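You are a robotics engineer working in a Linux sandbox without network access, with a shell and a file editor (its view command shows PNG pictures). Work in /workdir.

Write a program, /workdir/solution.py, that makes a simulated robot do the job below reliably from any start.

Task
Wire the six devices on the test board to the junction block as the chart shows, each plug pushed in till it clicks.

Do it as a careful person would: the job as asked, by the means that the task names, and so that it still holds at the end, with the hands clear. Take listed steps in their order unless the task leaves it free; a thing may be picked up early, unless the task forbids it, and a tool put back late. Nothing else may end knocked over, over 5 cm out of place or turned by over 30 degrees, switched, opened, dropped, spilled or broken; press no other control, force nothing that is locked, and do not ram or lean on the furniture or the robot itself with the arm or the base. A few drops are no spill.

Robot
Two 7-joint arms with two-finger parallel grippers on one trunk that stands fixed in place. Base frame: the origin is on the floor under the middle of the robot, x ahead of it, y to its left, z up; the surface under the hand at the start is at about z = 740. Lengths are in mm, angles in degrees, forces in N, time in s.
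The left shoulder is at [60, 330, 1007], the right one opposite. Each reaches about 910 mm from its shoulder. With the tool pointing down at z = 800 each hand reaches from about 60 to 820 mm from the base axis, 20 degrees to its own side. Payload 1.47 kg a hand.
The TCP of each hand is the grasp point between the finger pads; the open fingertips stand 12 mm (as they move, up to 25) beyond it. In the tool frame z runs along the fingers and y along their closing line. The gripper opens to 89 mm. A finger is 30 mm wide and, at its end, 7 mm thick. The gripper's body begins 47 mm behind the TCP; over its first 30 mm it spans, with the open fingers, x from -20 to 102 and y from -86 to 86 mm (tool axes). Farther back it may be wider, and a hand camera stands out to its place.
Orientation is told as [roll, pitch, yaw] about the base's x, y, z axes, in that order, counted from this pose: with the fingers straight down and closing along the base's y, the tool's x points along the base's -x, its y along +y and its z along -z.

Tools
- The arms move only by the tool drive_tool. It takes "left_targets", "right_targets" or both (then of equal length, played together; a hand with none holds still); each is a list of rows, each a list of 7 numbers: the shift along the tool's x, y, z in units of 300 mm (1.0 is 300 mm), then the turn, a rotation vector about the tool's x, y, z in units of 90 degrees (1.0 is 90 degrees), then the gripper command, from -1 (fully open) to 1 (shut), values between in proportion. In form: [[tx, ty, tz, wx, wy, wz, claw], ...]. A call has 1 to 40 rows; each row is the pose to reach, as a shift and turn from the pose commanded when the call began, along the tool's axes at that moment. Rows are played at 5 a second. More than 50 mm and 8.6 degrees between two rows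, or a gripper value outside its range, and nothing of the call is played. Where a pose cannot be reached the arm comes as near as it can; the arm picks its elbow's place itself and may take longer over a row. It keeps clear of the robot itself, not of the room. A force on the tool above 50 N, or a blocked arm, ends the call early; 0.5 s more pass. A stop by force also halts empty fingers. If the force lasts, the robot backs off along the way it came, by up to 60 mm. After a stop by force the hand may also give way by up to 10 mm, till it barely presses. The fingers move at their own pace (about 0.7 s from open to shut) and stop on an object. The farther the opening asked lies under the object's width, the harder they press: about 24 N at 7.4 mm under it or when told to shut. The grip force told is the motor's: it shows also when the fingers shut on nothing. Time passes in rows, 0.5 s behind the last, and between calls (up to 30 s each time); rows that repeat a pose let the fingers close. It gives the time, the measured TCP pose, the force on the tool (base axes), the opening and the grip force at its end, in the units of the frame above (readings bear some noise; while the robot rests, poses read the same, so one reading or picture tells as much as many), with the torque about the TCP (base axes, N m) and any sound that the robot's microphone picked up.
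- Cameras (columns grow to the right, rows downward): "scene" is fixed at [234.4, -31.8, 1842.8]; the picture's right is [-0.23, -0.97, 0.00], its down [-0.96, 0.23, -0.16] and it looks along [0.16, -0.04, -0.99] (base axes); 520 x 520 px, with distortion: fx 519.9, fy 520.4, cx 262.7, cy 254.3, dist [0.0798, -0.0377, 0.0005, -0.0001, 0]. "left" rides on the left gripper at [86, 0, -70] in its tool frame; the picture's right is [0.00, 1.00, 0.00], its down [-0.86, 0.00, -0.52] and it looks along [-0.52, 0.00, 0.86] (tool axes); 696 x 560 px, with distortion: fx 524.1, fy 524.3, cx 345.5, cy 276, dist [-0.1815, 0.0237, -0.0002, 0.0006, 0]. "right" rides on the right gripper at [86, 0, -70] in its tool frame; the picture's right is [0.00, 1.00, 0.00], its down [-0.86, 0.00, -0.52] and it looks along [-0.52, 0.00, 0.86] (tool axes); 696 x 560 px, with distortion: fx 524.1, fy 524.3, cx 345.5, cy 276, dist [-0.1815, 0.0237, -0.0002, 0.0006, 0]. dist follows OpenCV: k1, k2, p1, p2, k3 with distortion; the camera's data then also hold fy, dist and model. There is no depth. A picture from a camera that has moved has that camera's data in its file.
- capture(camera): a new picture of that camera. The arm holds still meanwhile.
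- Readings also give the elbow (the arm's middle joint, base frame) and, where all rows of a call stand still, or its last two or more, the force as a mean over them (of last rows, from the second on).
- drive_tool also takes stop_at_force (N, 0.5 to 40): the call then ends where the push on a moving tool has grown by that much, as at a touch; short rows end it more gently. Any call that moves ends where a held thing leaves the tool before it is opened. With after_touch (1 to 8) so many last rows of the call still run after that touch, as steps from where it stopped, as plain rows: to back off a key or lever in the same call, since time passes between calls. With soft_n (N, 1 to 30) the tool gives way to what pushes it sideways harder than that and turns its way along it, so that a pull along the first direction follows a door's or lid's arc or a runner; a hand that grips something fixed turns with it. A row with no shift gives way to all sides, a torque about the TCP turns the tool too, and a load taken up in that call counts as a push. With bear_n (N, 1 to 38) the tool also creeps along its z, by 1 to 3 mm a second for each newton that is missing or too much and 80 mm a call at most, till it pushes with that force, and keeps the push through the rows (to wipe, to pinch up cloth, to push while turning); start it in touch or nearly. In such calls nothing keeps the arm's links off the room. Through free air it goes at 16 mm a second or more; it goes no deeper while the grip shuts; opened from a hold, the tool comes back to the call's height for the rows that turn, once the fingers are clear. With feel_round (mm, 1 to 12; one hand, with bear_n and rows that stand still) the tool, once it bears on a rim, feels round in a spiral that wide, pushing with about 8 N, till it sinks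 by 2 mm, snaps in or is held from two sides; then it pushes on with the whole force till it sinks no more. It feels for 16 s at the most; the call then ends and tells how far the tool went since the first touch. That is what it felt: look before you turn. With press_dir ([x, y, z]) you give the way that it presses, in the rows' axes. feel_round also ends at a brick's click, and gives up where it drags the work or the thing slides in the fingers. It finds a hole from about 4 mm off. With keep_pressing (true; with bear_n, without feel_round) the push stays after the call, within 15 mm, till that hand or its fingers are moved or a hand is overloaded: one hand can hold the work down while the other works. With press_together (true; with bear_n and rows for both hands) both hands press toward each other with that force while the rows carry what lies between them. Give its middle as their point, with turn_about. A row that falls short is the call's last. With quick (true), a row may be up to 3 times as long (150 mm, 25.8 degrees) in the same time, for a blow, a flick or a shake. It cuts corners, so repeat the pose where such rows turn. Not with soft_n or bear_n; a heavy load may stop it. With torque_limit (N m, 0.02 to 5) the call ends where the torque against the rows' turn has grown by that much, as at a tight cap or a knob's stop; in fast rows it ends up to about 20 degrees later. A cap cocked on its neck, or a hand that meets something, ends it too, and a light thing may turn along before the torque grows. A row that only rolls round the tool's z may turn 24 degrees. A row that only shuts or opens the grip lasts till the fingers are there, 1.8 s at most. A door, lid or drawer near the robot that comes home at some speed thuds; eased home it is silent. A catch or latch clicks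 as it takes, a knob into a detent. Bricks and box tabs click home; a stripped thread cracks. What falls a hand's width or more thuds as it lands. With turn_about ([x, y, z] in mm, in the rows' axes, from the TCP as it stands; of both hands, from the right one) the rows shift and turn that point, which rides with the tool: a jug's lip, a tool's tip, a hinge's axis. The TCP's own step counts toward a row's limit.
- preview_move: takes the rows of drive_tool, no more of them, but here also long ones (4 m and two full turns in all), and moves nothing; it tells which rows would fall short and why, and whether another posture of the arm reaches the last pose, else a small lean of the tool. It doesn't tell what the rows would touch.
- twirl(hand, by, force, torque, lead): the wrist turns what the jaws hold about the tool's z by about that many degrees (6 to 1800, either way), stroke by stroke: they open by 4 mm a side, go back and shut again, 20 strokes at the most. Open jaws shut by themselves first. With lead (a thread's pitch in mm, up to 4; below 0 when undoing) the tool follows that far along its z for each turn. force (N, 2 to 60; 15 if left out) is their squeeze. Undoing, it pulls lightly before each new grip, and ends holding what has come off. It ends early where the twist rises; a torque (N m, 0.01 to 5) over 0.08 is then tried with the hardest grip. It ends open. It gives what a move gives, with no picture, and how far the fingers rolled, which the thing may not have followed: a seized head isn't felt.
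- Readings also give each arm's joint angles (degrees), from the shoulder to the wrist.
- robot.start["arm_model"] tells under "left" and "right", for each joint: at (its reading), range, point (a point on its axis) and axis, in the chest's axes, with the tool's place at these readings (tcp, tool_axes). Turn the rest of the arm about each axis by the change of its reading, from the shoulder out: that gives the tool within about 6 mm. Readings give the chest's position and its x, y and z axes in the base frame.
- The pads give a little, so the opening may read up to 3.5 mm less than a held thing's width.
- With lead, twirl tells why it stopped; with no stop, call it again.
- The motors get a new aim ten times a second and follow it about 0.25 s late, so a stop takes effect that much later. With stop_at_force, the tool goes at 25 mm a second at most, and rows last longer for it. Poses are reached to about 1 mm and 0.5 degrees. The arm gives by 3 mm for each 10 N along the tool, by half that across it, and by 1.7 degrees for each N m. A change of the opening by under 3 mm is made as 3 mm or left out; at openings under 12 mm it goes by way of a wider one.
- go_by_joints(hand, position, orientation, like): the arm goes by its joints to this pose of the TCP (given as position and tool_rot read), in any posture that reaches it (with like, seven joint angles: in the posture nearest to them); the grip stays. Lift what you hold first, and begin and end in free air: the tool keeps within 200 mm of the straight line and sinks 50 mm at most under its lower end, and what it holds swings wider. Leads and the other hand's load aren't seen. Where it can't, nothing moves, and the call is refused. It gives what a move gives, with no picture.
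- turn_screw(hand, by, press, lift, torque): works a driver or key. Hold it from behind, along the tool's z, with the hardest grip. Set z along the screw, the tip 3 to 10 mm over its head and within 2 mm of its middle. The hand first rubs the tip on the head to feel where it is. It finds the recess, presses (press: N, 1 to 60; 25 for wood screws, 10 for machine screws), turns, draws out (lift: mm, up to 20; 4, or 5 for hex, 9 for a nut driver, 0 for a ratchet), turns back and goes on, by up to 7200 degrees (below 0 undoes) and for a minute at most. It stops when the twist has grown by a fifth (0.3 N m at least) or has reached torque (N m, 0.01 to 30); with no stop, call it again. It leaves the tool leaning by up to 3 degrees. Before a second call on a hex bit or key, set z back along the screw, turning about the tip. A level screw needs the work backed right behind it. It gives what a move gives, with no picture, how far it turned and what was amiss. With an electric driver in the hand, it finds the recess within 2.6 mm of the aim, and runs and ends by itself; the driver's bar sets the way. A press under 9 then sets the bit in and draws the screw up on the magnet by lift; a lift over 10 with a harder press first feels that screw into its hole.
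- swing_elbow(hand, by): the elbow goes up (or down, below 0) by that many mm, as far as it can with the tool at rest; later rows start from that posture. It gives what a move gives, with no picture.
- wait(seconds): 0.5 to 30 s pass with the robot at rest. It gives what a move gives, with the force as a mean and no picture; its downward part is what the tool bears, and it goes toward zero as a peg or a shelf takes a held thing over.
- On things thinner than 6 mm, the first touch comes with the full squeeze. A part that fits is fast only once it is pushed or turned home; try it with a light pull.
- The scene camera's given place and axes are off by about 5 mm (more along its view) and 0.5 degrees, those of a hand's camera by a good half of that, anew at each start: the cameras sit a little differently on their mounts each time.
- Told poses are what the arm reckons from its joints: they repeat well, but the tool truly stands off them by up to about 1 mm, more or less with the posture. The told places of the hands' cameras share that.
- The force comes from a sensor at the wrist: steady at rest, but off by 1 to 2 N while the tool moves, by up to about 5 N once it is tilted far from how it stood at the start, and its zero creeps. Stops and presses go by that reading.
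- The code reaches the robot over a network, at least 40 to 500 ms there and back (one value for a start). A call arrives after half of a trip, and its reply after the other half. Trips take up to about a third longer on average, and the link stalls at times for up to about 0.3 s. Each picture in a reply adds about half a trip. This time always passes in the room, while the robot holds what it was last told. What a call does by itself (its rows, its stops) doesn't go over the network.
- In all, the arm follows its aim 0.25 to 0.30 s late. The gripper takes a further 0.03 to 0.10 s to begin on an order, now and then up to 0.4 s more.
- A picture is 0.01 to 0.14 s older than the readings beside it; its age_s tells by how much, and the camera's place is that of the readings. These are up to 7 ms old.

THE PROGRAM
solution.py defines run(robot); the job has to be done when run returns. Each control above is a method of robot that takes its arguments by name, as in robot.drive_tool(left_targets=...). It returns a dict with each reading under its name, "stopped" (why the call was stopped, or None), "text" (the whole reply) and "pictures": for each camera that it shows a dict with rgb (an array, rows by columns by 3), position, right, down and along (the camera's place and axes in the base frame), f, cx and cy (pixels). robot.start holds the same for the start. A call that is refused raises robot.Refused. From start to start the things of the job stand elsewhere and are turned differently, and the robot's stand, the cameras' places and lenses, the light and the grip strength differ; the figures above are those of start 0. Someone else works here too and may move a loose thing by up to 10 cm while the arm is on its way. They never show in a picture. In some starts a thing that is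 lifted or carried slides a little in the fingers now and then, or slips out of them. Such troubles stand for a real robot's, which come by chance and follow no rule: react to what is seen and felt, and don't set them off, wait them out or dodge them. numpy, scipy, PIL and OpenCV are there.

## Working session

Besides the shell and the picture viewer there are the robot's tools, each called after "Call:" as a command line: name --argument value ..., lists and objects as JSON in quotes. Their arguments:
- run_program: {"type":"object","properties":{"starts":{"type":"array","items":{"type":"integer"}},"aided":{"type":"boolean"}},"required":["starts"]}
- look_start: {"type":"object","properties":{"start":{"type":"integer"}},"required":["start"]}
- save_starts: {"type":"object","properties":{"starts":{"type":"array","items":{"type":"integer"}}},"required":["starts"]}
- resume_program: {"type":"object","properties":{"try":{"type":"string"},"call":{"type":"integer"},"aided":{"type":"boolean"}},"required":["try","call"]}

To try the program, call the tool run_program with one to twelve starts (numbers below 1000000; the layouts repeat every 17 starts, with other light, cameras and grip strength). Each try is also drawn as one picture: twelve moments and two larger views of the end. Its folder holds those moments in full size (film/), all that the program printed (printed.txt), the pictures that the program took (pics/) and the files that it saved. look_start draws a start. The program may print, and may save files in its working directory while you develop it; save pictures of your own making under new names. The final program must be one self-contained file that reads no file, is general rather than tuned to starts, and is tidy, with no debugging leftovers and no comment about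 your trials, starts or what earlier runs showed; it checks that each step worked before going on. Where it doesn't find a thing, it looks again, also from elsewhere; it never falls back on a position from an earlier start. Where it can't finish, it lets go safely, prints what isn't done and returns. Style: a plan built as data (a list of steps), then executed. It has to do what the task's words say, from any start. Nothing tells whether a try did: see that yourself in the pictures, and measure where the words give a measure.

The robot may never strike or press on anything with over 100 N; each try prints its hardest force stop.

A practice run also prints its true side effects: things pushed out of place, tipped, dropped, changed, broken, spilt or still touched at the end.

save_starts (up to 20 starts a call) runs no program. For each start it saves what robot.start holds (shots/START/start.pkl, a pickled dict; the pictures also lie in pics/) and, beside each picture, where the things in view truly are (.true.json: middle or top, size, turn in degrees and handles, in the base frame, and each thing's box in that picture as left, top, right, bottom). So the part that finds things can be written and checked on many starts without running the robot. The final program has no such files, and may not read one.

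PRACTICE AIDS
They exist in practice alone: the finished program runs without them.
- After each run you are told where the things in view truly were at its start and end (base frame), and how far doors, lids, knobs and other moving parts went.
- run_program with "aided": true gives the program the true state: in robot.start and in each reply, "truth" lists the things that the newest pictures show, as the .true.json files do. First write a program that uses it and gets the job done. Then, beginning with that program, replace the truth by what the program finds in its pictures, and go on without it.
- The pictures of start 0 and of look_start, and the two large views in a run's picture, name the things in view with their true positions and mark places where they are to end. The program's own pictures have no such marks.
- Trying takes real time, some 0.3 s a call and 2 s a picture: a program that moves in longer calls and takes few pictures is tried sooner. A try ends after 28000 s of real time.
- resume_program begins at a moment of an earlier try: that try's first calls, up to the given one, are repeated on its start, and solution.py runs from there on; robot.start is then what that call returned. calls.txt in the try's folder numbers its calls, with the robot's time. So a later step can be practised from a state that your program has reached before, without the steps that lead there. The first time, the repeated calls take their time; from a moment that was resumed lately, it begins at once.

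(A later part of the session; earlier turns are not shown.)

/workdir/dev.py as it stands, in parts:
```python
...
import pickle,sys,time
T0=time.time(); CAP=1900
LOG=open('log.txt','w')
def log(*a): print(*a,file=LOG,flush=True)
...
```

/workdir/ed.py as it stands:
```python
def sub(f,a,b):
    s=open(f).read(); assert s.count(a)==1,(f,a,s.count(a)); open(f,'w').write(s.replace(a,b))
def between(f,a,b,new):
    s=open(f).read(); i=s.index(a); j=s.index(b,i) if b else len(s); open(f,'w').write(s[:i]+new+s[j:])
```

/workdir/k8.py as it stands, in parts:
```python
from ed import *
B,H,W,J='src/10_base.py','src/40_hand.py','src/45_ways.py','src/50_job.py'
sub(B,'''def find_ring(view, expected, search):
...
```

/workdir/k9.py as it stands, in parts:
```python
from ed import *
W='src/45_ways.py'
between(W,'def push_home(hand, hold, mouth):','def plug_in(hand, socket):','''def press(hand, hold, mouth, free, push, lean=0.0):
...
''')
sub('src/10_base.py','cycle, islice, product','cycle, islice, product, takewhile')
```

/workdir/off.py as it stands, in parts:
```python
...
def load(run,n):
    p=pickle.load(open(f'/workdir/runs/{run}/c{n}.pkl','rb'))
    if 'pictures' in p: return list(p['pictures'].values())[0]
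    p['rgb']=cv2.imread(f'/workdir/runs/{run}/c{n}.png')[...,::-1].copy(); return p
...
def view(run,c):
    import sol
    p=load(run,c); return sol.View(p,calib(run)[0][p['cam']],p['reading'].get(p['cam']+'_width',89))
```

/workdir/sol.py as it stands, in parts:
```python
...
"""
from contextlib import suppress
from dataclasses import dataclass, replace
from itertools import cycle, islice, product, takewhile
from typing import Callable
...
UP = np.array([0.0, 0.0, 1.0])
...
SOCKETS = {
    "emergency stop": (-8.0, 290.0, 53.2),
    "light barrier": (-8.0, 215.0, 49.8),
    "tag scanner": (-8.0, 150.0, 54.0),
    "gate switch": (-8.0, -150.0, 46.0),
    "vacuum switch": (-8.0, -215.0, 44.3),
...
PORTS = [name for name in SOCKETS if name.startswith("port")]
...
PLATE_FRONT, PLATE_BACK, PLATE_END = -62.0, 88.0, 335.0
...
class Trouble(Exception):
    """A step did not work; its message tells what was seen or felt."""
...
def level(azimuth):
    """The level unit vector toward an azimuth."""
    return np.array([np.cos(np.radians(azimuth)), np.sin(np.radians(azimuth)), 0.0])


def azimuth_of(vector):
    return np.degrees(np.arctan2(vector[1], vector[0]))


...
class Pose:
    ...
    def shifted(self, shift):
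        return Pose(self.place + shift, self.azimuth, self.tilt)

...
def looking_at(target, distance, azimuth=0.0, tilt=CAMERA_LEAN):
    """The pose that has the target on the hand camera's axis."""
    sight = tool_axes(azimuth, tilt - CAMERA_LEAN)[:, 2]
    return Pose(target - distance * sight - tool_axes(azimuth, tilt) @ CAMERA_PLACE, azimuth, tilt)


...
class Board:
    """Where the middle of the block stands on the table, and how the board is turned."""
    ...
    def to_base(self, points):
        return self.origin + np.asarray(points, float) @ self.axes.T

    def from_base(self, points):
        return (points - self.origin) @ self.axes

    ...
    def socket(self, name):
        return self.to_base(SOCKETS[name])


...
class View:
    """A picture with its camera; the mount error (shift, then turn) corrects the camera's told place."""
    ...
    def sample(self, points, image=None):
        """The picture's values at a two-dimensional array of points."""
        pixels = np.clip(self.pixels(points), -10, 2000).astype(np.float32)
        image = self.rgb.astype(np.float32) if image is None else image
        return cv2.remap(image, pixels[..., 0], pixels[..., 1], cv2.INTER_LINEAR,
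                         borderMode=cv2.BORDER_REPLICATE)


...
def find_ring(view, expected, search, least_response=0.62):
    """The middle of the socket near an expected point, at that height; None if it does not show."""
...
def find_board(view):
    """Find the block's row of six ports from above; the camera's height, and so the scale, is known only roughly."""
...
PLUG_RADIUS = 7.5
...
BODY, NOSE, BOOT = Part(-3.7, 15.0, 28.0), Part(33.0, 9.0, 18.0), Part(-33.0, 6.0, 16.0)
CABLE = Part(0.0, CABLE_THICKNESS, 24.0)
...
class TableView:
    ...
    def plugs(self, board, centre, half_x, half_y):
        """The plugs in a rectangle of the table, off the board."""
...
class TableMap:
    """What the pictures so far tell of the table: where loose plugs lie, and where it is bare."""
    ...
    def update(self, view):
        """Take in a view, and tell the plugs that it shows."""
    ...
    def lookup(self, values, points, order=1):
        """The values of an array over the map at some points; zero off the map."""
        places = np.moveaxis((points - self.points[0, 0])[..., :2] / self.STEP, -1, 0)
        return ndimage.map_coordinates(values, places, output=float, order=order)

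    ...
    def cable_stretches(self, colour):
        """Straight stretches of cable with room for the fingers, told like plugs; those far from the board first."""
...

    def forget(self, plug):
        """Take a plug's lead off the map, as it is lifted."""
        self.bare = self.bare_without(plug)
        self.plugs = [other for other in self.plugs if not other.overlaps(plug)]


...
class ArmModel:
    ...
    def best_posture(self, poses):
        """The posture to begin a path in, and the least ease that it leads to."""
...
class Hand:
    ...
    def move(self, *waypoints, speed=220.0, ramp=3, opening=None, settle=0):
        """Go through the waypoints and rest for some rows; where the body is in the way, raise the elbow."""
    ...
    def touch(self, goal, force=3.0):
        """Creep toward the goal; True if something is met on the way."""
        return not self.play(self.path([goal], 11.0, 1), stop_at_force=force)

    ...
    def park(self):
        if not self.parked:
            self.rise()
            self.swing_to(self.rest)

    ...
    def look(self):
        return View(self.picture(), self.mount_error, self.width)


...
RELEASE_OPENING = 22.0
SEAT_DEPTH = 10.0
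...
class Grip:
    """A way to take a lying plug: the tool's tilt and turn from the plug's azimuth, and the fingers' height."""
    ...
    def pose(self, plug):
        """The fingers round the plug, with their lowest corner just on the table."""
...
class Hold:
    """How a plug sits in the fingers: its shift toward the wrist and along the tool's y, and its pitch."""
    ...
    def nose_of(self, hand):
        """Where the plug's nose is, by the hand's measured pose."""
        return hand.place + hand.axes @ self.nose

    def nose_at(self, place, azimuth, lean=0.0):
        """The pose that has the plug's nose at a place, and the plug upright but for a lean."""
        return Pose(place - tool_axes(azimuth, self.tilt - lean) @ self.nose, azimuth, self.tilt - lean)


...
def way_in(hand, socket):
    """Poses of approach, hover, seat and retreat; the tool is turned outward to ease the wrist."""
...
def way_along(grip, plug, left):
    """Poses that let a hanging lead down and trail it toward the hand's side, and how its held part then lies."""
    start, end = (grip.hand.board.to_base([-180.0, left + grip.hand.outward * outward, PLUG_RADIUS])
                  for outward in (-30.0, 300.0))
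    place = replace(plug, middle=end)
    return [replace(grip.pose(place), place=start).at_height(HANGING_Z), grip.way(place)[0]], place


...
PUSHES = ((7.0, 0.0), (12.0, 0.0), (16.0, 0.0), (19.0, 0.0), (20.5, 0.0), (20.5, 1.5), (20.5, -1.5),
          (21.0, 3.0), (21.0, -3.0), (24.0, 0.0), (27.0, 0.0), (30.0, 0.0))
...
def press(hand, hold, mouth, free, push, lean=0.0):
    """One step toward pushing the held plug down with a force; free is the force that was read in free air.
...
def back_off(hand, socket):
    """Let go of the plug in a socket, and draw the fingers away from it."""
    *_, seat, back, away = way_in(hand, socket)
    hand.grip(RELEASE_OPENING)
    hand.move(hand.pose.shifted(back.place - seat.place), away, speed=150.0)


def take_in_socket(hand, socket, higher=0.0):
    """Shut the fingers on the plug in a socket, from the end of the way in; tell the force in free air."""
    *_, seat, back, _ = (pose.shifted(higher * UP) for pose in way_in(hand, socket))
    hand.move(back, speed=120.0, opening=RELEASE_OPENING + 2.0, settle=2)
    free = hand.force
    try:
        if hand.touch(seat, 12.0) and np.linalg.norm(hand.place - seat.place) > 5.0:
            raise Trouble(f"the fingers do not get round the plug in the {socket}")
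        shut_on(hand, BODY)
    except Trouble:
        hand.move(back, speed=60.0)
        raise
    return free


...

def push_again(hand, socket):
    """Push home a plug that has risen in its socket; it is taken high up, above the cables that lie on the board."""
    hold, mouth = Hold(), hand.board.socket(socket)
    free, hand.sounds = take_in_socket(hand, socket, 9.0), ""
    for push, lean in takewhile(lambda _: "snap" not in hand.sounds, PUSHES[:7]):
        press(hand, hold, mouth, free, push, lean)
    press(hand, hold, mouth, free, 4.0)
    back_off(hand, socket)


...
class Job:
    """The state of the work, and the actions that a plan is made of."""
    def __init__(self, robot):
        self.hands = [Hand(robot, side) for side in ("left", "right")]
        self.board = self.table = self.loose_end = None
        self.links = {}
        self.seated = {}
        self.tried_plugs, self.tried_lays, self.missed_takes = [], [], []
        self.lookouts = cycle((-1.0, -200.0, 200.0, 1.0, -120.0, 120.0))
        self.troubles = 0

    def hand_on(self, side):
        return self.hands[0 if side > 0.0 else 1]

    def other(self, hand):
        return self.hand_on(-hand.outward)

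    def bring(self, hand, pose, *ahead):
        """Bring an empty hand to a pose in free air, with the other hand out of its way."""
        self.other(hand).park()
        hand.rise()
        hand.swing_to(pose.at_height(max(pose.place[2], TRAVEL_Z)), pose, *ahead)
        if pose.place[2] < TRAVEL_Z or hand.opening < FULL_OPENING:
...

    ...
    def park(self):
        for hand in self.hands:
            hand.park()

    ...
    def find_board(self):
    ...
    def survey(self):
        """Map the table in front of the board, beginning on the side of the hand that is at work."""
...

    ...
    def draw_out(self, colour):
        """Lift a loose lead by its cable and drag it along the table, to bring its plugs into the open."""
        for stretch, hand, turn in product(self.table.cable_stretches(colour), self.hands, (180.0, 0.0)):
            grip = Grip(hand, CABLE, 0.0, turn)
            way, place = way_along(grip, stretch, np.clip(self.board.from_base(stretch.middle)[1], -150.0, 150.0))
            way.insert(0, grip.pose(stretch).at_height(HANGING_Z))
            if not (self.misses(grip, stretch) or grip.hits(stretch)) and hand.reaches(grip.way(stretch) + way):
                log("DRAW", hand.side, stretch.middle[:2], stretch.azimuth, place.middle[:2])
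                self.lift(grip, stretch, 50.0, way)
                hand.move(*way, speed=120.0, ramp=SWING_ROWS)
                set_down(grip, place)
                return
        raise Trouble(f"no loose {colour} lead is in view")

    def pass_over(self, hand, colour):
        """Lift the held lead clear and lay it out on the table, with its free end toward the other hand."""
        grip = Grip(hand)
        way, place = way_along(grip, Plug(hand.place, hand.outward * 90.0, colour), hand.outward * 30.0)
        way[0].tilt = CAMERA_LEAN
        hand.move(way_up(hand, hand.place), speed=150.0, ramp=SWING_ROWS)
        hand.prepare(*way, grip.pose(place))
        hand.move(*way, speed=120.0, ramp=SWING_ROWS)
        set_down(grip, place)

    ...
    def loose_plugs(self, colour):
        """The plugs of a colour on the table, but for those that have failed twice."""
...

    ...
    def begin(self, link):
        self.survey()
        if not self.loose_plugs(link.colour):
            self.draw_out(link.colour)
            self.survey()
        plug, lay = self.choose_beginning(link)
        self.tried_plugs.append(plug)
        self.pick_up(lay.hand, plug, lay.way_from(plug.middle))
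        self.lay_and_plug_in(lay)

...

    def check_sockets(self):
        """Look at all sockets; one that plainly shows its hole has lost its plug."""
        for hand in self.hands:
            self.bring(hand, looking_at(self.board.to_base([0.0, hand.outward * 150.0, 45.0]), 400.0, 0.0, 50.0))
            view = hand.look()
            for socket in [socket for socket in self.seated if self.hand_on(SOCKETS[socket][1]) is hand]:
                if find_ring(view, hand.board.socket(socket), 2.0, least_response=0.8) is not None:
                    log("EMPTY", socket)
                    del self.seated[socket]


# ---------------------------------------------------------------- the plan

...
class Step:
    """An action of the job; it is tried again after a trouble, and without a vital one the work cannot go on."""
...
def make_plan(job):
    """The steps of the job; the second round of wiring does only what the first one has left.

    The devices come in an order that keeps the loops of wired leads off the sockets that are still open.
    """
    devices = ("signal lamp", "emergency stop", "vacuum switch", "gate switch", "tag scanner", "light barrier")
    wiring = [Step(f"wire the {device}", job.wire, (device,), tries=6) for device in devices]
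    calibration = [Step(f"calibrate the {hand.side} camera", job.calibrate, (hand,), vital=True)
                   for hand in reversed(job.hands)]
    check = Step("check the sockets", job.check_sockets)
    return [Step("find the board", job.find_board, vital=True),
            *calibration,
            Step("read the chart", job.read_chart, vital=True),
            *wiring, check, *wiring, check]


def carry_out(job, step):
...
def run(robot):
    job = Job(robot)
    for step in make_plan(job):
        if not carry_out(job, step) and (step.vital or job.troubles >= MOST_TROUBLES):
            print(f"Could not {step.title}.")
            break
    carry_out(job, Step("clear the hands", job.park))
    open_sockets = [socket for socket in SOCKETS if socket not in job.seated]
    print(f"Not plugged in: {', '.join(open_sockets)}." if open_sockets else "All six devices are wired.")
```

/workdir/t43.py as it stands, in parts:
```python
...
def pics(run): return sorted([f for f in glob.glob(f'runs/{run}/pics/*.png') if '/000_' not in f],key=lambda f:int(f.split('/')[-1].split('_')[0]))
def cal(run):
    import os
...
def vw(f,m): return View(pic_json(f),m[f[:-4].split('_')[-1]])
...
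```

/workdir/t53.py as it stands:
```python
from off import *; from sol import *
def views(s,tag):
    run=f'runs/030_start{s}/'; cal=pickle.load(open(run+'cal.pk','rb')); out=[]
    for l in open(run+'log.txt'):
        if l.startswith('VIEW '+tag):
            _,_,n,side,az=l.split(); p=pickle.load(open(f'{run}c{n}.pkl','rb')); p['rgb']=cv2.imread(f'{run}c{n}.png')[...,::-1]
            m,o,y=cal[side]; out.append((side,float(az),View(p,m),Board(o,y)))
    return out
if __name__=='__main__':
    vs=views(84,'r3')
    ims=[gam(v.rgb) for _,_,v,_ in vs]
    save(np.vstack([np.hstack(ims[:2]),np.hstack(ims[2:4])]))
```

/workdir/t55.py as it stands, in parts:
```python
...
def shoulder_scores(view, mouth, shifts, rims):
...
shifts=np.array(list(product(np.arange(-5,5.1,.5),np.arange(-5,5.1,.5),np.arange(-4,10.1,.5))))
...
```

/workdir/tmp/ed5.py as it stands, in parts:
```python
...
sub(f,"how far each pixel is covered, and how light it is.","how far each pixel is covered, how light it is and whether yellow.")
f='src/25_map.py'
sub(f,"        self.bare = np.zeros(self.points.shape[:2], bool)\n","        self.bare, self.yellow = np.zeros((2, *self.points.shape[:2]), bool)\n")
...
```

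```bash
cd /workdir && export OMP_NUM_THREADS=1 && cat > t58.py <<'E'
from t55 import *
from t43 import cal,pics,vw
def judge(mine,b,names,rims,tag):
    sc={n:np.mean([shoulder_scores(v,b.socket(n),shifts,rims) for v in mine],axis=0)-0.01*np.linalg.norm(shifts[:,:2],axis=1) for n in names}
    common=np.median([shifts[s.argmax()] for s in sc.values()],axis=0); rise=shifts[:,2]-common[2]; out=[]
    for n,s in sc.items():
        hi,lo=s[rise>=3].max(),s[rise<=2].max(); ring=max(find_ring(v,b.socket(n),2.,0.8) is not None for v in mine)
        out.append((round(float(hi-lo),2),round(float(hi),2),round(float(lo),2),tag,n,'EMPTY' if ring else '',(shifts[s.argmax()]-common).round(1).tolist()))
    return out
for rims in ([(31.5,70,1,1,1)],[(31.5,70,1,1,.7),(14.5,50,.55,0,.3)]):
    res=[]
    for s in (80,82,83,84):
      for tag in ('r1','r2','r3'):
        vs=views(s,tag)
        for side in ('left','right'):
            mine=[(v,b) for sd,az,v,b in vs if sd==side and abs(az)>1]
            res+=judge([v for v,_ in mine],mine[0][1],[n for n in SOCKETS if (SOCKETS[n][1]>0)==(side=='left')],rims,f'{s}{tag}')
    m,b=cal('028_start74'); ps=pics('028_start74'); res+=judge([vw(p,m) for p in ps[-2:]],b,PORTS,rims,'74')
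    print(rims,'empties',[(r[3],r[4]) for r in res if r[5]])
    for r in sorted([r for r in res if not r[5]],reverse=True)[:10]: print(r)
E
python3 t58.py
```

```text
[(31.5, 70, 1, 1, 1)] empties [('80r2', 'light barrier'), ('80r2', 'vacuum switch'), ('80r3', 'light barrier'), ('80r3', 'vacuum switch'), ('82r2', 'light barrier'), ('82r3', 'light barrier'), ('83r2', 'gate switch'), ('83r2', 'port 5'), ('83r2', 'port 6'), ('83r3', 'emergency stop'), ('83r3', 'light barrier'), ('83r3', 'port 2'), ('83r3', 'gate switch'), ('83r3', 'port 5'), ('83r3', 'port 6'), ('84r2', 'emergency stop'), ('84r2', 'tag scanner'), ('84r3', 'emergency stop'), ('84r3', 'tag scanner')]
(0.14, 0.69, 0.55, '74', 'port 3', '', [-1.0, -3.8, 5.0])
(0.07, 0.53, 0.46, '84r3', 'port 6', '', [1.0, -2.2, 9.2])
(0.05, 0.81, 0.76, '80r2', 'port 6', '', [0.8, -0.2, 2.8])
(0.05, 0.54, 0.5, '80r1', 'vacuum switch', '', [-0.2, 3.8, 3.2])
(0.02, 0.66, 0.63, '84r2', 'signal lamp', '', [-3.0, 0.0, 5.2])
(-0.01, 0.18, 0.18, '80r2', 'emergency stop', '', [-5.0, 0.0, -1.5])
(-0.04, 0.58, 0.61, '84r2', 'port 6', '', [4.0, -2.5, -0.2])
(-0.09, 0.79, 0.88, '83r1', 'port 5', '', [0.5, -1.0, 1.0])
(-0.09, 0.64, 0.73, '84r1', 'signal lamp', '', [-1.0, 0.2, 1.5])
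(-0.11, 0.19, 0.3, '80r3', 'emergency stop', '', [-0.8, 2.0, -3.2])
[(31.5, 70, 1, 1, 0.7), (14.5, 50, 0.55, 0, 0.3)] empties [('80r2', 'light barrier'), ('80r2', 'vacuum switch'), ('80r3', 'light barrier'), ('80r3', 'vacuum switch'), ('82r2', 'light barrier'), ('82r3', 'light barrier'), ('83r2', 'gate switch'), ('83r2', 'port 5'), ('83r2', 'port 6'), ('83r3', 'emergency stop'), ('83r3', 'light barrier'), ('83r3', 'port 2'), ('83r3', 'gate switch'), ('83r3', 'port 5'), ('83r3', 'port 6'), ('84r2', 'emergency stop'), ('84r2', 'tag scanner'), ('84r3', 'emergency stop'), ('84r3', 'tag scanner')]
(0.12, 0.6, 0.48, '74', 'port 3', '', [-0.8, -3.8, 5.0])
(0.1, 0.54, 0.44, '84r3', 'port 6', '', [4.0, -4.8, 3.8])
(0.0, 0.77, 0.77, '80r2', 'port 6', '', [0.2, -0.2, 3.0])
(-0.0, 0.59, 0.6, '84r2', 'signal lamp', '', [2.2, 1.0, -4.5])
(0.0, 0.54, 0.54, '80r1', 'vacuum switch', '', [0.2, 3.8, 2.5])
(-0.01, 0.3, 0.3, '80r2', 'emergency stop', '', [4.5, -3.0, 1.2])
(-0.05, 0.69, 0.74, '83r2', 'port 4', '', [1.0, 0.5, 1.0])
(-0.06, 0.53, 0.59, '84r2', 'port 6', '', [2.8, -2.5, -0.5])
(-0.09, 0.51, 0.6, '74', 'port 6', '', [0.2, 0.2, 0.0])
(-0.09, 0.48, 0.57, '74', 'port 5', '', [-0.2, -1.2, 0.0])
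```

```bash
cd /workdir && export OMP_NUM_THREADS=1 && cat > t59.py <<'E'
from t53 import *
from t43 import cal,pics,vw
import sys,time
shifts=np.array(list(product(np.arange(-6,6.1,.75),np.arange(-6,6.1,.75),np.arange(-4,10.1,.5))))
def parts(view,mouth):
    light=np.log(cv2.GaussianBlur(view.rgb.astype(np.float32),(0,0),0.6)+10.0); facing=azimuth_of(view.place-mouth)
    def at(rings,angles):
        pts=np.array([r*level(facing+a)+h*UP for h,r in rings for a in angles])
        return view.sample(mouth+pts+shifts[:,None]*np.stack([*[np.minimum(0.25+pts[:,2]/42,1.)]*2,np.ones(len(pts))],-1),light)
    body=at([(h,7.5) for h in (19,22,25,27.5,29.5)],np.linspace(-55,55,5))
    cone=at([(31.9,6.7),(33.0,5.4)],np.linspace(-100,100,9))
    al=np.concatenate([body,cone],1); ind=np.r_[-np.ones(body.shape[1])/body.shape[1],np.ones(cone.shape[1])/cone.shape[1]]
    ncc=(al.mean(-1)@ind)/2/np.sqrt(al.var(axis=1).mean(-1)+0.02**2)
    hs=[(h,7.5) for h in (4,9,14,19,24,29)]+[(37,4.0),(40,3.4)]
    side=np.linalg.norm(at([(h,r+1.) for h,r in hs],(-90,90))-at([(h,r-1.) for h,r in hs],(-90,90)),axis=-1)
    side=np.tanh(side/0.3).mean(1)
    ang=np.linspace(-70,70,9); e=(at([(32.0,7.0)],ang)-at([(30.0,7.5)],ang)).mean(-1)
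    return np.array([ncc,side,np.tanh(e/.15).mean(1)])
if __name__=='__main__':
    D=[]
    for s in (80,82,83,84):
      for tag in ('r1','r2','r3'):
        vs=views(s,tag)
        for side in ('left','right'):
            mine=[(v,b) for sd,az,v,b in vs if sd==side and abs(az)>1]; b=mine[0][1]
            names=[n for n in SOCKETS if (SOCKETS[n][1]>0)==(side=='left') and all(find_ring(v,b.socket(n),2.,0.8) is None for v,_ in mine)]
            D.append((f'{s}{tag}',{n:np.mean([parts(v,b.socket(n)) for v,_ in mine],axis=0).astype(np.float32) for n in names}))
    m,b=cal('028_start74'); ps=pics('028_start74'); D.append(('74',{n:np.mean([parts(vw(p,m),b.socket(n)) for p in ps[-2:]],axis=0) for n in PORTS}))
    pickle.dump(D,open('tmp/d59.pk','wb'))
E
time python3 t59.py; cat > t60.py <<'E'
from t59 import *
D=pickle.load(open('tmp/d59.pk','rb'))
for w in ((1,0,0),(1,1,0),(.5,1,.5),(1,1,1),(0,1,1)):
    res=[]
    for tag,d in D:
        sc={n:np.array(w)@p/sum(w)-0.005*np.linalg.norm(shifts[:,:2],axis=1) for n,p in d.items()}
        common=np.median([shifts[s.argmax()] for s in sc.values()],axis=0); rise=shifts[:,2]-common[2]
        for n,s in sc.items():
            hi,lo=s[rise>=3].max(),s[rise<=1.5].max(); res.append((round(float(hi-lo),2),round(float(hi),2),round(float(lo),2),tag,n,(shifts[s.argmax()]-common).round(1).tolist()))
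    print(w,np.percentile([r[5][2] for r in res],[2,10,50,90,95]))
    for r in sorted(res,reverse=True)[:8]: print('  ',r)
E
python3 t60.py
```

```text
(1, 0, 0) [-2.4 -1.   0.   1.5  1.8]
   (0.07, 0.76, 0.69, '74', 'port 3', [-0.8, -3.4, 4.0])
   (0.03, 0.75, 0.72, '82r3', 'port 5', [2.2, 0.0, 3.8])
   (0.02, 0.72, 0.69, '84r2', 'port 6', [1.9, -0.8, 2.8])
   (0.01, 0.82, 0.81, '84r3', 'port 4', [-1.9, -4.5, 3.2])
   (0.0, 0.82, 0.82, '84r1', 'port 4', [-2.2, -6.0, 3.8])
   (-0.0, 0.77, 0.77, '84r2', 'signal lamp', [-0.4, 0.8, 0.8])
   (-0.0, 0.24, 0.24, '80r3', 'emergency stop', [-6.0, -6.8, -3.5])
   (-0.01, 0.89, 0.9, '83r2', 'port 4', [0.0, 0.0, 1.5])
(1, 1, 0) [-1.88 -1.    0.    1.2   2.  ]
   (0.15, 0.63, 0.48, '84r3', 'port 6', [3.0, -5.2, 7.5])
   (0.04, 0.78, 0.74, '74', 'port 3', [-0.4, -3.8, 3.5])
   (0.02, 0.77, 0.75, '84r2', 'port 6', [1.5, -1.5, 3.0])
   (0.01, 0.8, 0.78, '84r1', 'port 1', [-1.9, -0.4, 3.8])
   (-0.0, 0.72, 0.72, '84r2', 'signal lamp', [-0.8, 0.0, 2.0])
   (-0.01, 0.78, 0.79, '83r2', 'port 4', [0.0, 0.0, 2.0])
   (-0.01, 0.77, 0.78, '84r2', 'port 1', [-0.4, -0.4, 2.0])
   (-0.01, 0.76, 0.78, '82r3', 'port 5', [3.0, 0.0, 1.8])
(0.5, 1, 0.5) [-1.5 -0.8  0.   1.2  1.8]
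   (0.14, 0.61, 0.47, '84r3', 'port 6', [3.4, -4.9, 7.8])
   (0.12, 0.8, 0.68, '74', 'port 3', [-0.8, -3.8, 4.2])
   (0.07, 0.67, 0.61, '84r2', 'signal lamp', [-1.9, 0.0, 4.2])
   (0.04, 0.7, 0.67, '84r2', 'port 6', [1.1, -1.5, 4.2])
   (-0.03, 0.72, 0.75, '83r2', 'port 4', [0.0, 0.0, 2.0])
   (-0.03, 0.53, 0.56, '80r1', 'vacuum switch', [1.9, -1.5, -1.8])
   (-0.04, 0.76, 0.8, '80r2', 'port 6', [0.8, -0.8, 2.0])
   (-0.04, 0.69, 0.73, '84r1', 'port 1', [-1.1, 0.0, 1.0])
(1, 1, 1) [-1.5 -0.8  0.   1.2  1.5]
   (0.14, 0.79, 0.66, '74', 'port 3', [-0.4, -3.8, 4.5])
   (0.1, 0.55, 0.46, '84r3', 'port 6', [3.4, -4.9, 7.8])
   (0.06, 0.67, 0.61, '84r2', 'signal lamp', [-2.2, 0.0, 4.5])
   (0.04, 0.66, 0.63, '84r2', 'port 6', [1.5, -0.8, 4.0])
   (-0.01, 0.77, 0.78, '80r2', 'port 6', [1.5, -0.8, 2.0])
   (-0.01, 0.49, 0.5, '80r1', 'vacuum switch', [2.2, -1.9, -2.0])
   (-0.03, 0.74, 0.77, '83r2', 'port 4', [0.0, 0.0, 1.5])
   (-0.04, 0.3, 0.34, '80r3', 'emergency stop', [-2.2, 2.2, -1.5])
(0, 1, 1) [-1.32 -0.8   0.    1.2   2.  ]
   (0.17, 0.81, 0.64, '74', 'port 3', [-0.8, -3.8, 4.8])
   (0.14, 0.63, 0.49, '84r3', 'port 6', [3.4, -6.8, 4.5])
   (0.09, 0.63, 0.54, '84r2', 'signal lamp', [-2.6, 0.0, 4.8])
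   (0.07, 0.74, 0.68, '80r2', 'port 6', [1.5, -0.8, 2.5])
   (0.01, 0.64, 0.63, '84r2', 'port 6', [1.1, -0.8, 4.2])
   (0.0, 0.59, 0.59, '80r1', 'vacuum switch', [-2.2, 4.5, 4.2])
   (-0.02, 0.69, 0.71, '83r1', 'port 4', [-4.9, -0.4, 2.0])
   (-0.03, 0.7, 0.73, '83r1', 'port 5', [-0.4, -1.1, 2.0])
real	0m16.198s
user	0m13.717s
sys	0m2.969s
```

```bash
cd /workdir && export OMP_NUM_THREADS=1 && cat > src/22_standing.py <<'E'


# ---------------------------------------------------------------- plugs in their sockets

def standing_fit(view, mouth, shifts):
    """For each shift of its top, how well a plug that stands in a socket fits a picture, by its sides and shoulder."""
    colours = np.log(cv2.GaussianBlur(view.rgb.astype(np.float32), (0, 0), 0.6) + 10.0)
    facing = azimuth_of(view.place - mouth)

    def seen(rings, turns):
        points = np.array([height * UP + radius * level(facing + turn) for height, radius in rings for turn in turns])
        shares = np.minimum(0.25 + points[:, 2:] / 42.0, 1.0) * [1.0, 1.0, 0.0] + UP
        return view.sample(mouth + points + shares * shifts[:, None], colours)

    outline = np.array([*((height, PLUG_RADIUS) for height in np.linspace(4.0, 29.0, 6)), (37.0, 4.0), (40.0, 3.4)])
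    flanks, front = (-90.0, 90.0), np.linspace(-70.0, 70.0, 9)
    sides = np.linalg.norm(seen(outline + [0.0, 1.0], flanks) - seen(outline - [0.0, 1.0], flanks), axis=-1)
    shoulder = np.mean(seen([(32.0, 7.0)], front) - seen([(30.0, PLUG_RADIUS)], front), axis=-1)
    return (np.tanh(sides / 0.3).mean(axis=1) + np.tanh(shoulder / 0.15).mean(axis=1)) / 2


def risen_plugs(views, board, sockets):
    """The sockets whose plugs stand too high, and how far the tops of those plugs lean.

    Views from two sides tell a rise from a lean; a shift that the plugs have in common is the camera's own error.
    """
    if not sockets:
        return {}
    leans = np.arange(-7.5, 7.6, 0.75)
    shifts = np.array(list(product(leans, leans, np.arange(-4.0, 10.1, 0.5))))
    fits = {socket: np.mean([standing_fit(view, board.socket(socket), shifts) for view in views], axis=0)
            - 0.005 * np.linalg.norm(shifts[:, :2], axis=1) for socket in sockets}
    shifts -= np.median([shifts[fit.argmax()] for fit in fits.values()], axis=0)
    high, home = shifts[:, 2] >= 3.0, shifts[:, 2] <= 1.5
    log("STAND", [(socket, shifts[fit.argmax()].round(1).tolist(), round(float(fit.max()), 2), round(float(fit[high].max(initial=0.0) - fit[home].max()), 2)) for socket, fit in fits.items()])
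    return {socket: shifts[fit.argmax()] * [1.0, 1.0, 0.0] for socket, fit in fits.items()
            if fit[high].max(initial=0.0) > max(fit[home].max() + 0.08, 0.55)}
E
cat > k10.py <<'E'
from ed import *
W,J='src/45_ways.py','src/50_job.py'
sub('src/10_base.py','cycle, islice, product, takewhile','cycle, islice, product')
between(W,'def take_in_socket(','    try:\n        if hand.touch(seat, 12.0)','''def take_in_socket(hand, socket, shift=np.zeros(3)):
    """Shut the fingers on the plug in a socket, from the end of the way in; tell the force in free air."""
    *_, seat, back, _ = (pose.shifted(shift) for pose in way_in(hand, socket))
    hand.move(back, speed=120.0, opening=RELEASE_OPENING + 3.0, settle=2)
    free = hand.force
''')
between(W,'def push_again(',None,'''def push_again(hand, socket, lean):
    """Take a plug that has risen and leans in its socket, set it upright and push it home."""
    hold, mouth, azimuth, rise = Hold(inward=2.5), hand.board.socket(socket), hand.pose.azimuth, 4.0
    free, hand.sounds = take_in_socket(hand, socket, 0.6 * lean + hold.inward * level(azimuth) + rise * UP), ""
    hand.move(hold.nose_at(mouth - (SEAT_DEPTH - rise) * UP, azimuth), speed=15.0)
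    for push in PUSHES[:7]:
        press(hand, hold, mouth, free, *push)
        if "snap" in hand.sounds or hand.width < BODY.width - 3.5:
            break
    press(hand, hold, mouth, free, 4.0)
    back_off(hand, socket)
''')
between(J,'    def check_sockets(self):','# ---------------------------------------------------------------- the plan','''    # ------------------------------------------------------------ the wired board

    def check_plugs(self):
        """Look at each half of the board from two sides, for sockets that have lost their plugs and for risen plugs."""
        if self.all_well:
            return
        views = {hand: [] for hand in self.hands}
        for (ahead, left, azimuth), hand in product(((-40.0, 227.0, -55.0), (-57.0, 90.0, 35.0)), self.hands):
            target = self.board.to_base([ahead, hand.outward * left, 55.0])
            self.bring(hand, looking_at(target, 360.0, hand.outward * azimuth, 55.0))
            views[hand].append(hand.look())
        self.risen = {}
        for hand in self.hands:
            sockets = [socket for socket in self.seated if self.hand_at(socket) is hand]
            for socket, view in product(sockets, views[hand]):
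                if find_ring(view, hand.board.socket(socket), 2.0, least_response=0.8) is not None:
                    log("EMPTY", socket)
                    self.seated.pop(socket, None)
            self.risen.update(risen_plugs(views[hand], hand.board, self.seated.keys() & sockets))
        self.all_well = len(self.seated) == len(SOCKETS) and not self.risen

    def push_risen_plugs(self):
        while self.risen:
            socket, lean = self.risen.popitem()
            hand = self.hand_at(socket)
            *_, seat, back, away = way_in(hand, socket)
            self.bring(hand, away, back, seat)
            push_again(hand, socket, lean)


''')
sub(J,'''        self.seated = {}
''','''        self.seated, self.risen, self.all_well = {}, {}, False
''')
sub(J,'''    def other(self, hand):''','''    def hand_at(self, socket):
        return self.hand_on(SOCKETS[socket][1])

    def other(self, hand):''')
sub(J,'''    check = Step("check the sockets", job.check_sockets)
''','''    check = Step("check the plugs", job.check_plugs)
    mend = Step("push the risen plugs home", job.push_risen_plugs)
''')
sub(J,'*wiring, check, *wiring, check]','*wiring, check, mend, *wiring, check, mend, check]')
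sub(J,'the second round of wiring does only what the first one has left.','the later checks and the second round of wiring do only what is still needed.')
between(J,'    open_sockets = [socket',None,'''    unfinished = [socket for socket in SOCKETS if socket not in job.seated or socket in job.risen]
    print(f"Not plugged in: {', '.join(unfinished)}." if unfinished else "All six devices are wired.")
''')
E
python3 k10.py && ./mk.sh final && awk 'length>120' solution.py; cat > t61.py <<'E'
import sol
from t53 import *
from t43 import cal,pics,vw
rows=[]
def log(tag,r): rows.extend((x[3],x[2],cur,x[0],x[1]) for x in r)
sol.log=log
for s in (80,82,83,84):
  for tag in ('r1','r2','r3'):
    vs=views(s,tag); cur=f'{s}{tag}'
    for side in ('left','right'):
        mine=[(v,b) for sd,az,v,b in vs if sd==side and abs(az)>1]; b=mine[0][1]
        names=[n for n in SOCKETS if (SOCKETS[n][1]>0)==(side=='left') and all(find_ring(v,b.socket(n),2.,0.8) is None for v,_ in mine)]
        r=risen_plugs([v for v,_ in mine],b,names)
        if r: print(cur,r)
for cur in [f'026_start{s}' for s in range(60,70)]+[f'028_start{s}' for s in range(70,80)]:
    m,b=cal(cur); r=risen_plugs([vw(p,m) for p in pics(cur)[-2:]],b,PORTS)
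    if r: print(cur,r)
for r in sorted(rows,reverse=True)[:10]: print(r)
print(len(rows))
class R: start=pickle.load(open('shots/4/start.pkl','rb'))
job=Job(R)
for ahead,left,az in ((-40.0, 227.0, -55.0), (-57.0, 90.0, 35.0)):
    es=[]
    for x,y in product((500,518,568,618,668,690),(-170,-150,-100,-50,0,50,100)):
        b=Board(np.array([x,y,740.]),0)
        es+=[h.arm.best_posture([looking_at(b.to_base([ahead,h.outward*left,55]),360,h.outward*az,55)])[1] for h in job.hands]
    print(np.sort(es)[:10].round())
E
python3 t61.py
```

```text
84r2 {'signal lamp': array([-2.62,  0.  ,  0.  ])}
84r3 {'port 6': array([ 3.38, -6.75,  0.  ])}
028_start74 {'port 3': array([-0.75, -3.75,  0.  ])}
(0.17, 0.81, '028_start74', 'port 3', [-0.8, -3.8, 4.8])
(0.14, 0.63, '84r3', 'port 6', [3.4, -6.8, 4.5])
(0.09, 0.63, '84r2', 'signal lamp', [-2.6, 0.0, 4.8])
(0.07, 0.76, '80r2', 'port 6', [1.5, -0.8, 2.5])
(0.01, 0.64, '84r2', 'port 6', [1.1, -0.8, 4.2])
(0.0, 0.59, '80r1', 'vacuum switch', [-2.2, 4.5, 4.2])
(-0.01, 0.66, '028_start79', 'port 1', [-1.1, 0.0, 2.5])
(-0.02, 0.73, '83r1', 'port 4', [-4.9, -0.4, 2.0])
(-0.03, 0.73, '83r1', 'port 5', [-0.4, -1.1, 2.0])
(-0.03, 0.69, '026_start62', 'port 5', [1.1, -1.1, 1.5])
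245
[13. 13. 15. 15. 17. 17. 18. 18. 19. 19.]
[19. 20. 20. 20. 20. 20. 20. 20. 20. 20.]
```

```bash
cd /workdir && export OMP_NUM_THREADS=1; cat > t62.py <<'E'
from t43 import *
import sys,json
def groups(run):
    if run.startswith('030'):
        r=f'runs/{run}/'; ns=[int(l.split()[0]) for l in open(r+'log.txt') if 'survey' in l and 'capture' in l]
        def ld(n):
            p=pickle.load(open(f'{r}c{n}.pkl','rb')); p['rgb']=cv2.imread(f'{r}c{n}.png')[...,::-1]; return p
        b=find_board(View(ld([int(l.split()[0]) for l in open(r+'log.txt') if 'find_board' in l and 'capture' in l][-1])))
        return b,[[View(ld(n)) for n in ns[k:k+4]] for k in range(0,len(ns),4)][:8]
    m,b=cal(run); vs=[]
    for f in pics(run):
        j=json.load(open(f[:-4]+'.json')); al=np.array(j['along']); p=b.from_base(np.array(j['position']))
        if abs(p[2]-432)<6 and abs(al[1])<.03 and abs(al[0]+.19)<.03: vs.append(vw(f,m))
    return b,[vs[k:k+4] for k in range(0,len(vs),4)]
if __name__=='__main__':
  for run in sys.argv[1:]:
    b,gs=groups(run); out=[]
    for k,g in enumerate(gs):
        t=TableMap(b)
        for v in g: t.update(v)
        u=b.from_base(t.points)[:,380,0]; col=t.bare[:,200:560].mean(1); edge=u[np.flatnonzero(col>.5)[0]]
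        on=[p for p in t.plugs if b.from_base(p.middle)[0]>edge+5]
        st=[(c,s) for c in('grey','yellow') for s in t.cable_stretches(c) if b.from_base(s.middle)[0]<edge+35 and abs(level(s.azimuth)@level(b.yaw))>.75]
        out.append(f"{sum(p.colour=='grey' for p in on)}g{sum(p.colour=='yellow' for p in on)}y"+(f"[{len(t.plugs)-len(on)}off]" if len(t.plugs)>len(on) else '')+''.join(f" *{c[0]}{b.from_base(s.middle)[1]:.0f}" for c,s in st))
    print(run,round(edge),' | '.join(out),flush=True)
E
(python3 t62.py 030_start91 030_start80 030_start82 030_start83 030_start84 030_start81 028_start7{0,1,2,3,4,5,6} > tmp/o1.txt 2>&1 &) ; python3 t62.py 028_start7{7,8,9} 026_start6{0,1,2,3,4,5,6,7,8,9} > tmp/o2.txt 2>&1; sleep 20; cat tmp/o1.txt tmp/o2.txt | cut -c1-200
```

```text
030_start91 -286 8g4y | 6g4y | 6g2y | 2g2y *g-181 *g-102 | 2g2y *g-99 *g-179 | 2g0y *g-181 *g-101 | 0g0y | 0g0y
030_start80 -284 8g4y | 6g4y | 6g2y | 6g2y | 4g2y | 4g0y | 2g0y | 2g0y
030_start82 -286 7g4y | 8g4y | 6g4y | 5g2y | 4g2y | 4g0y | 2g0y
030_start83 -286 8g4y | 6g4y | 6g2y | 4g2y | 4g0y | 2g0y *g210 *g208 | 2g0y
030_start84 -282 8g4y *y130 | 6g4y *y128 | 6g2y | 4g2y *y130 | 4g2y *y128 | 4g2y *y130 | 4g0y | 2g0y
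030_start81 -286 8g4y | 7g4y | 6g4y | 6g2y *y428 *y425 | 6g2y | 4g2y | 4g0y | 2g0y
028_start70 -284 8g4y | 6g4y | 6g2y | 4g2y | 4g0y | 2g0y | 0g0y
028_start71 -286 8g4y | 6g4y | 6g2y | 4g2y | 4g0y | 2g0y *g288 | 2g0y
028_start72 -286 8g4y | 6g4y | 6g2y | 4g2y *g-222 | 4g2y | 4g0y | 2g0y *g206 | 2g0y | 2g0y
028_start73 -286 8g4y | 6g4y | 6g2y | 4g2y | 4g0y | 2g0y
028_start74 -286 8g4y | 6g4y | 6g2y | 4g2y *g-368 *g-204 | 4g2y *g-202 | 4g0y *g-202 | 2g0y | 0g0y *g372 *g374
028_start75 -286 8g4y | 6g4y | 6g2y | 4g2y | 4g0y | 2g0y *g222 | 2g0y | 0g0y[1off] *g360
028_start77 -286 8g4y | 6g4y | 6g2y | 4g2y | 4g0y | 2g0y
028_start78 -286 8g4y | 8g4y | 6g4y | 6g2y | 4g2y | 4g0y | 2g0y | 0g0y *g360
028_start79 -286 8g4y | 6g4y | 6g2y | 4g2y *g-362 *g-364 | 4g2y | 4g0y | 4g0y | 2g0y
026_start60 -286 8g4y | 8g4y | 6g4y | 6g2y | 4g2y *g-354 *g-354 | 4g2y *g-236 | 4g2y | 4g0y | 2g0y
026_start61 -286 8g4y | 6g4y | 6g2y *y150 | 6g2y | 4g2y | 4g0y | 2g0y
026_start62 -286 8g4y | 6g4y | 6g2y | 4g2y | 4g2y | 4g0y | 2g0y
026_start63 -286 8g4y | 6g4y | 6g2y | 4g2y | 4g0y *y132 | 4g0y | 2g0y | 0g0y *g-154
026_start64 -286 8g4y *g-476 | 6g4y | 6g2y | 6g2y | 4g2y | 4g0y | 2g0y
026_start65 -286 7g4y | 6g4y | 5g2y | 4g2y | 4g0y | 2g0y
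026_start66 -284 8g4y | 6g4y | 6g2y | 4g2y | 4g0y | 2g0y | 0g0y *g316
026_start67 -286 8g4y *y138 | 6g4y *y136 | 6g2y *y138 | 4g2y *g-362 *g-362 *y136 | 4g2y *y136 | 4g0y | 2g0y | 2g0y | 2g0y
026_start68 -286 8g4y | 6g4y | 6g2y | 4g2y | 4g0y | 2g0y *g210 | 2g0y | 2g0y
026_start69 -286 8g4y | 6g4y | 6g2y | 4g2y | 4g0y | 2g0y
```

```bash
cd /workdir && export OMP_NUM_THREADS=1 && cat > k11.py <<'E'
from ed import *
M,J='src/25_map.py','src/50_job.py'
sub(M,'''    def forget(self, plug):''','''    def overhangs(self, colour, leads):
        """Whether one of so many loose leads has no plug on the table, while a cable runs out over the table's edge."""
        in_front = self.board.from_base(self.points)[..., 0] < PLATE_FRONT - 100.0
        off_table = ndimage.binary_opening(~self.bare, np.ones((17, 17))) & in_front
        plugs = [plug.middle for plug in self.plugs if plug.colour == colour]
        if np.sum(self.lookup(off_table, np.reshape(plugs, (-1, 3))) == 0.0) > 2 * (leads - 1):
            return False
        return any(self.lookup(off_table, stretch.middle + np.outer([-40.0, 40.0], level(stretch.azimuth))).any()
                   for stretch in self.cable_stretches(colour))

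    def forget(self, plug):''')
sub(J,'''        self.troubles = 0
''','''        self.troubles, self.rescues_left = 0, 2
''')
sub(J,'''        for stretch, hand, turn in product(self.table.cable_stretches(colour), self.hands, (180.0, 0.0)):
            grip = Grip(hand, CABLE, 0.0, turn)
            way, place = way_along(grip, stretch, np.clip(self.board.from_base(stretch.middle)[1], -150.0, 150.0))
''','''        for stretch, side, turn in product(self.table.cable_stretches(colour), (1.0, -1.0), (180.0, 0.0)):
            left = np.clip(self.board.from_base(stretch.middle)[1], -150.0, 150.0)
            hand = self.hand_on(side * left)
            grip = Grip(hand, CABLE, 0.0, turn)
            way, place = way_along(grip, stretch, left)
''')
sub(J,'''    def pass_over(self, hand, colour):''','''    def rescue_overhanging(self):
        """Draw back a lead whose plugs hang over the table's edge, before another lead can sweep it off."""
        loose = Counter(link.colour for link in self.links.values() if link.sockets.isdisjoint(self.seated))
        for colour, leads in loose.items():
            if self.rescues_left and self.table.overhangs(colour, leads):
                self.rescues_left -= 1
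                self.draw_out(colour)
                self.survey()

    def pass_over(self, hand, colour):''')
sub(J,'''        self.survey()
        if not self.loose_plugs(link.colour):''','''        self.survey()
        self.rescue_overhanging()
        if not self.loose_plugs(link.colour):''')
sub('src/10_base.py','from contextlib import suppress','from collections import Counter\nfrom contextlib import suppress')
E
python3 k11.py && ./mk.sh final && awk 'length>120' solution.py; cat > t63.py <<'E'
from t62 import *
import sol
sol.log=print
for run in ('030_start91','028_start74'):
    b,gs=groups(run)
    for k,g in enumerate(gs):
        t=TableMap(b)
        for v in g: t.update(v)
        print(run,k,[[int(t.overhangs(c,n)) for n in range(1,m)] for c,m in (('grey',5),('yellow',3))])
        if run=='030_start91' and k==3:
            class R: start=pickle.load(open('shots/6/start.pkl','rb'))
            job=Job(R); job.board=b; job.table=t
            for h in job.hands: h.board=b
            def lift(*a): raise Trouble('x')
            job.lift=lift
            with suppress(Trouble): job.draw_out('grey')
E
./mk.sh e2.py; python3 t63.py
cat > e12.py <<'E'

def truth_z(job,tag):
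    zs={}
    for t in job.hands[0].robot.capture(camera='scene')['truth']:
        if 'plug' in t['name']:
            s=min(SOCKETS,key=lambda s:np.linalg.norm(job.board.socket(s)[:2]-t['centre'][:2]))
            if s in job.seated and np.linalg.norm(job.board.socket(s)[:2]-t['centre'][:2])<12: zs[s]=round(t['centre'][2]-740-SOCKETS[s][2]-15.3,1)
    print(tag,zs)
def run(robot):
    global PUSHES,push_home
    job=Job(robot); plan=make_plan(job)
    for step in plan[:4]: carry_out(job,step)
    full,real=PUSHES,push_home
    def half(hand,hold,mouth):
        global PUSHES
        if job.loose_end is None: return real(hand,hold,mouth)
        PUSHES=full[:2]; real(hand,hold,mouth); PUSHES=full
        print('half',round(mouth[2]-hold.nose_of(hand)[2],1),hand.sounds); return True
    push_home=half
    for d in ('signal lamp','emergency stop','tag scanner'): carry_out(job,Step('wire '+d,job.wire,(d,),4))
    push_home=real
    check,mend=Step('check',job.check_plugs),Step('mend',job.push_risen_plugs)
    for k in range(2):
        carry_out(job,check); print('seated',list(job.seated),'risen',job.risen); job.park(); truth_z(job,'truth')
        if not job.risen: break
        carry_out(job,mend)
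    if robot.last['t']<800:
        carry_out(job,Step('survey',job.survey)); carry_out(job,Step('draw',job.draw_out,('grey',),1)); job.park()
E
cat e12.py e2.py > tmp/e.py; sed -i 's/CAP=1900/CAP=1000/' dev.py; ./mk.sh tmp/e.py
```

```text
030_start91 0 [[0, 0, 0, 0], [0, 0]]
030_start91 1 [[0, 0, 0, 0], [0, 0]]
030_start91 2 [[0, 0, 0, 0], [0, 0]]
030_start91 3 [[0, 1, 1, 1], [0, 0]]
DRAW right [ 250. -175.] 0.0 [ 328.17 -445.79]
030_start91 4 [[0, 1, 1, 1], [0, 0]]
030_start91 5 [[0, 1, 1, 1], [0, 0]]
030_start91 6 [[0, 0, 0, 0], [0, 0]]
030_start91 7 [[0, 0, 0, 0], [0, 0]]
028_start74 0 [[0, 0, 0, 0], [0, 0]]
028_start74 1 [[0, 0, 0, 0], [0, 0]]
028_start74 2 [[0, 0, 0, 0], [0, 0]]
028_start74 3 [[0, 0, 1, 1], [0, 0]]
028_start74 4 [[0, 0, 1, 1], [0, 0]]
028_start74 5 [[0, 0, 1, 1], [0, 0]]
028_start74 6 [[0, 1, 1, 1], [0, 0]]
028_start74 7 [[1, 1, 1, 1], [0, 0]]
```

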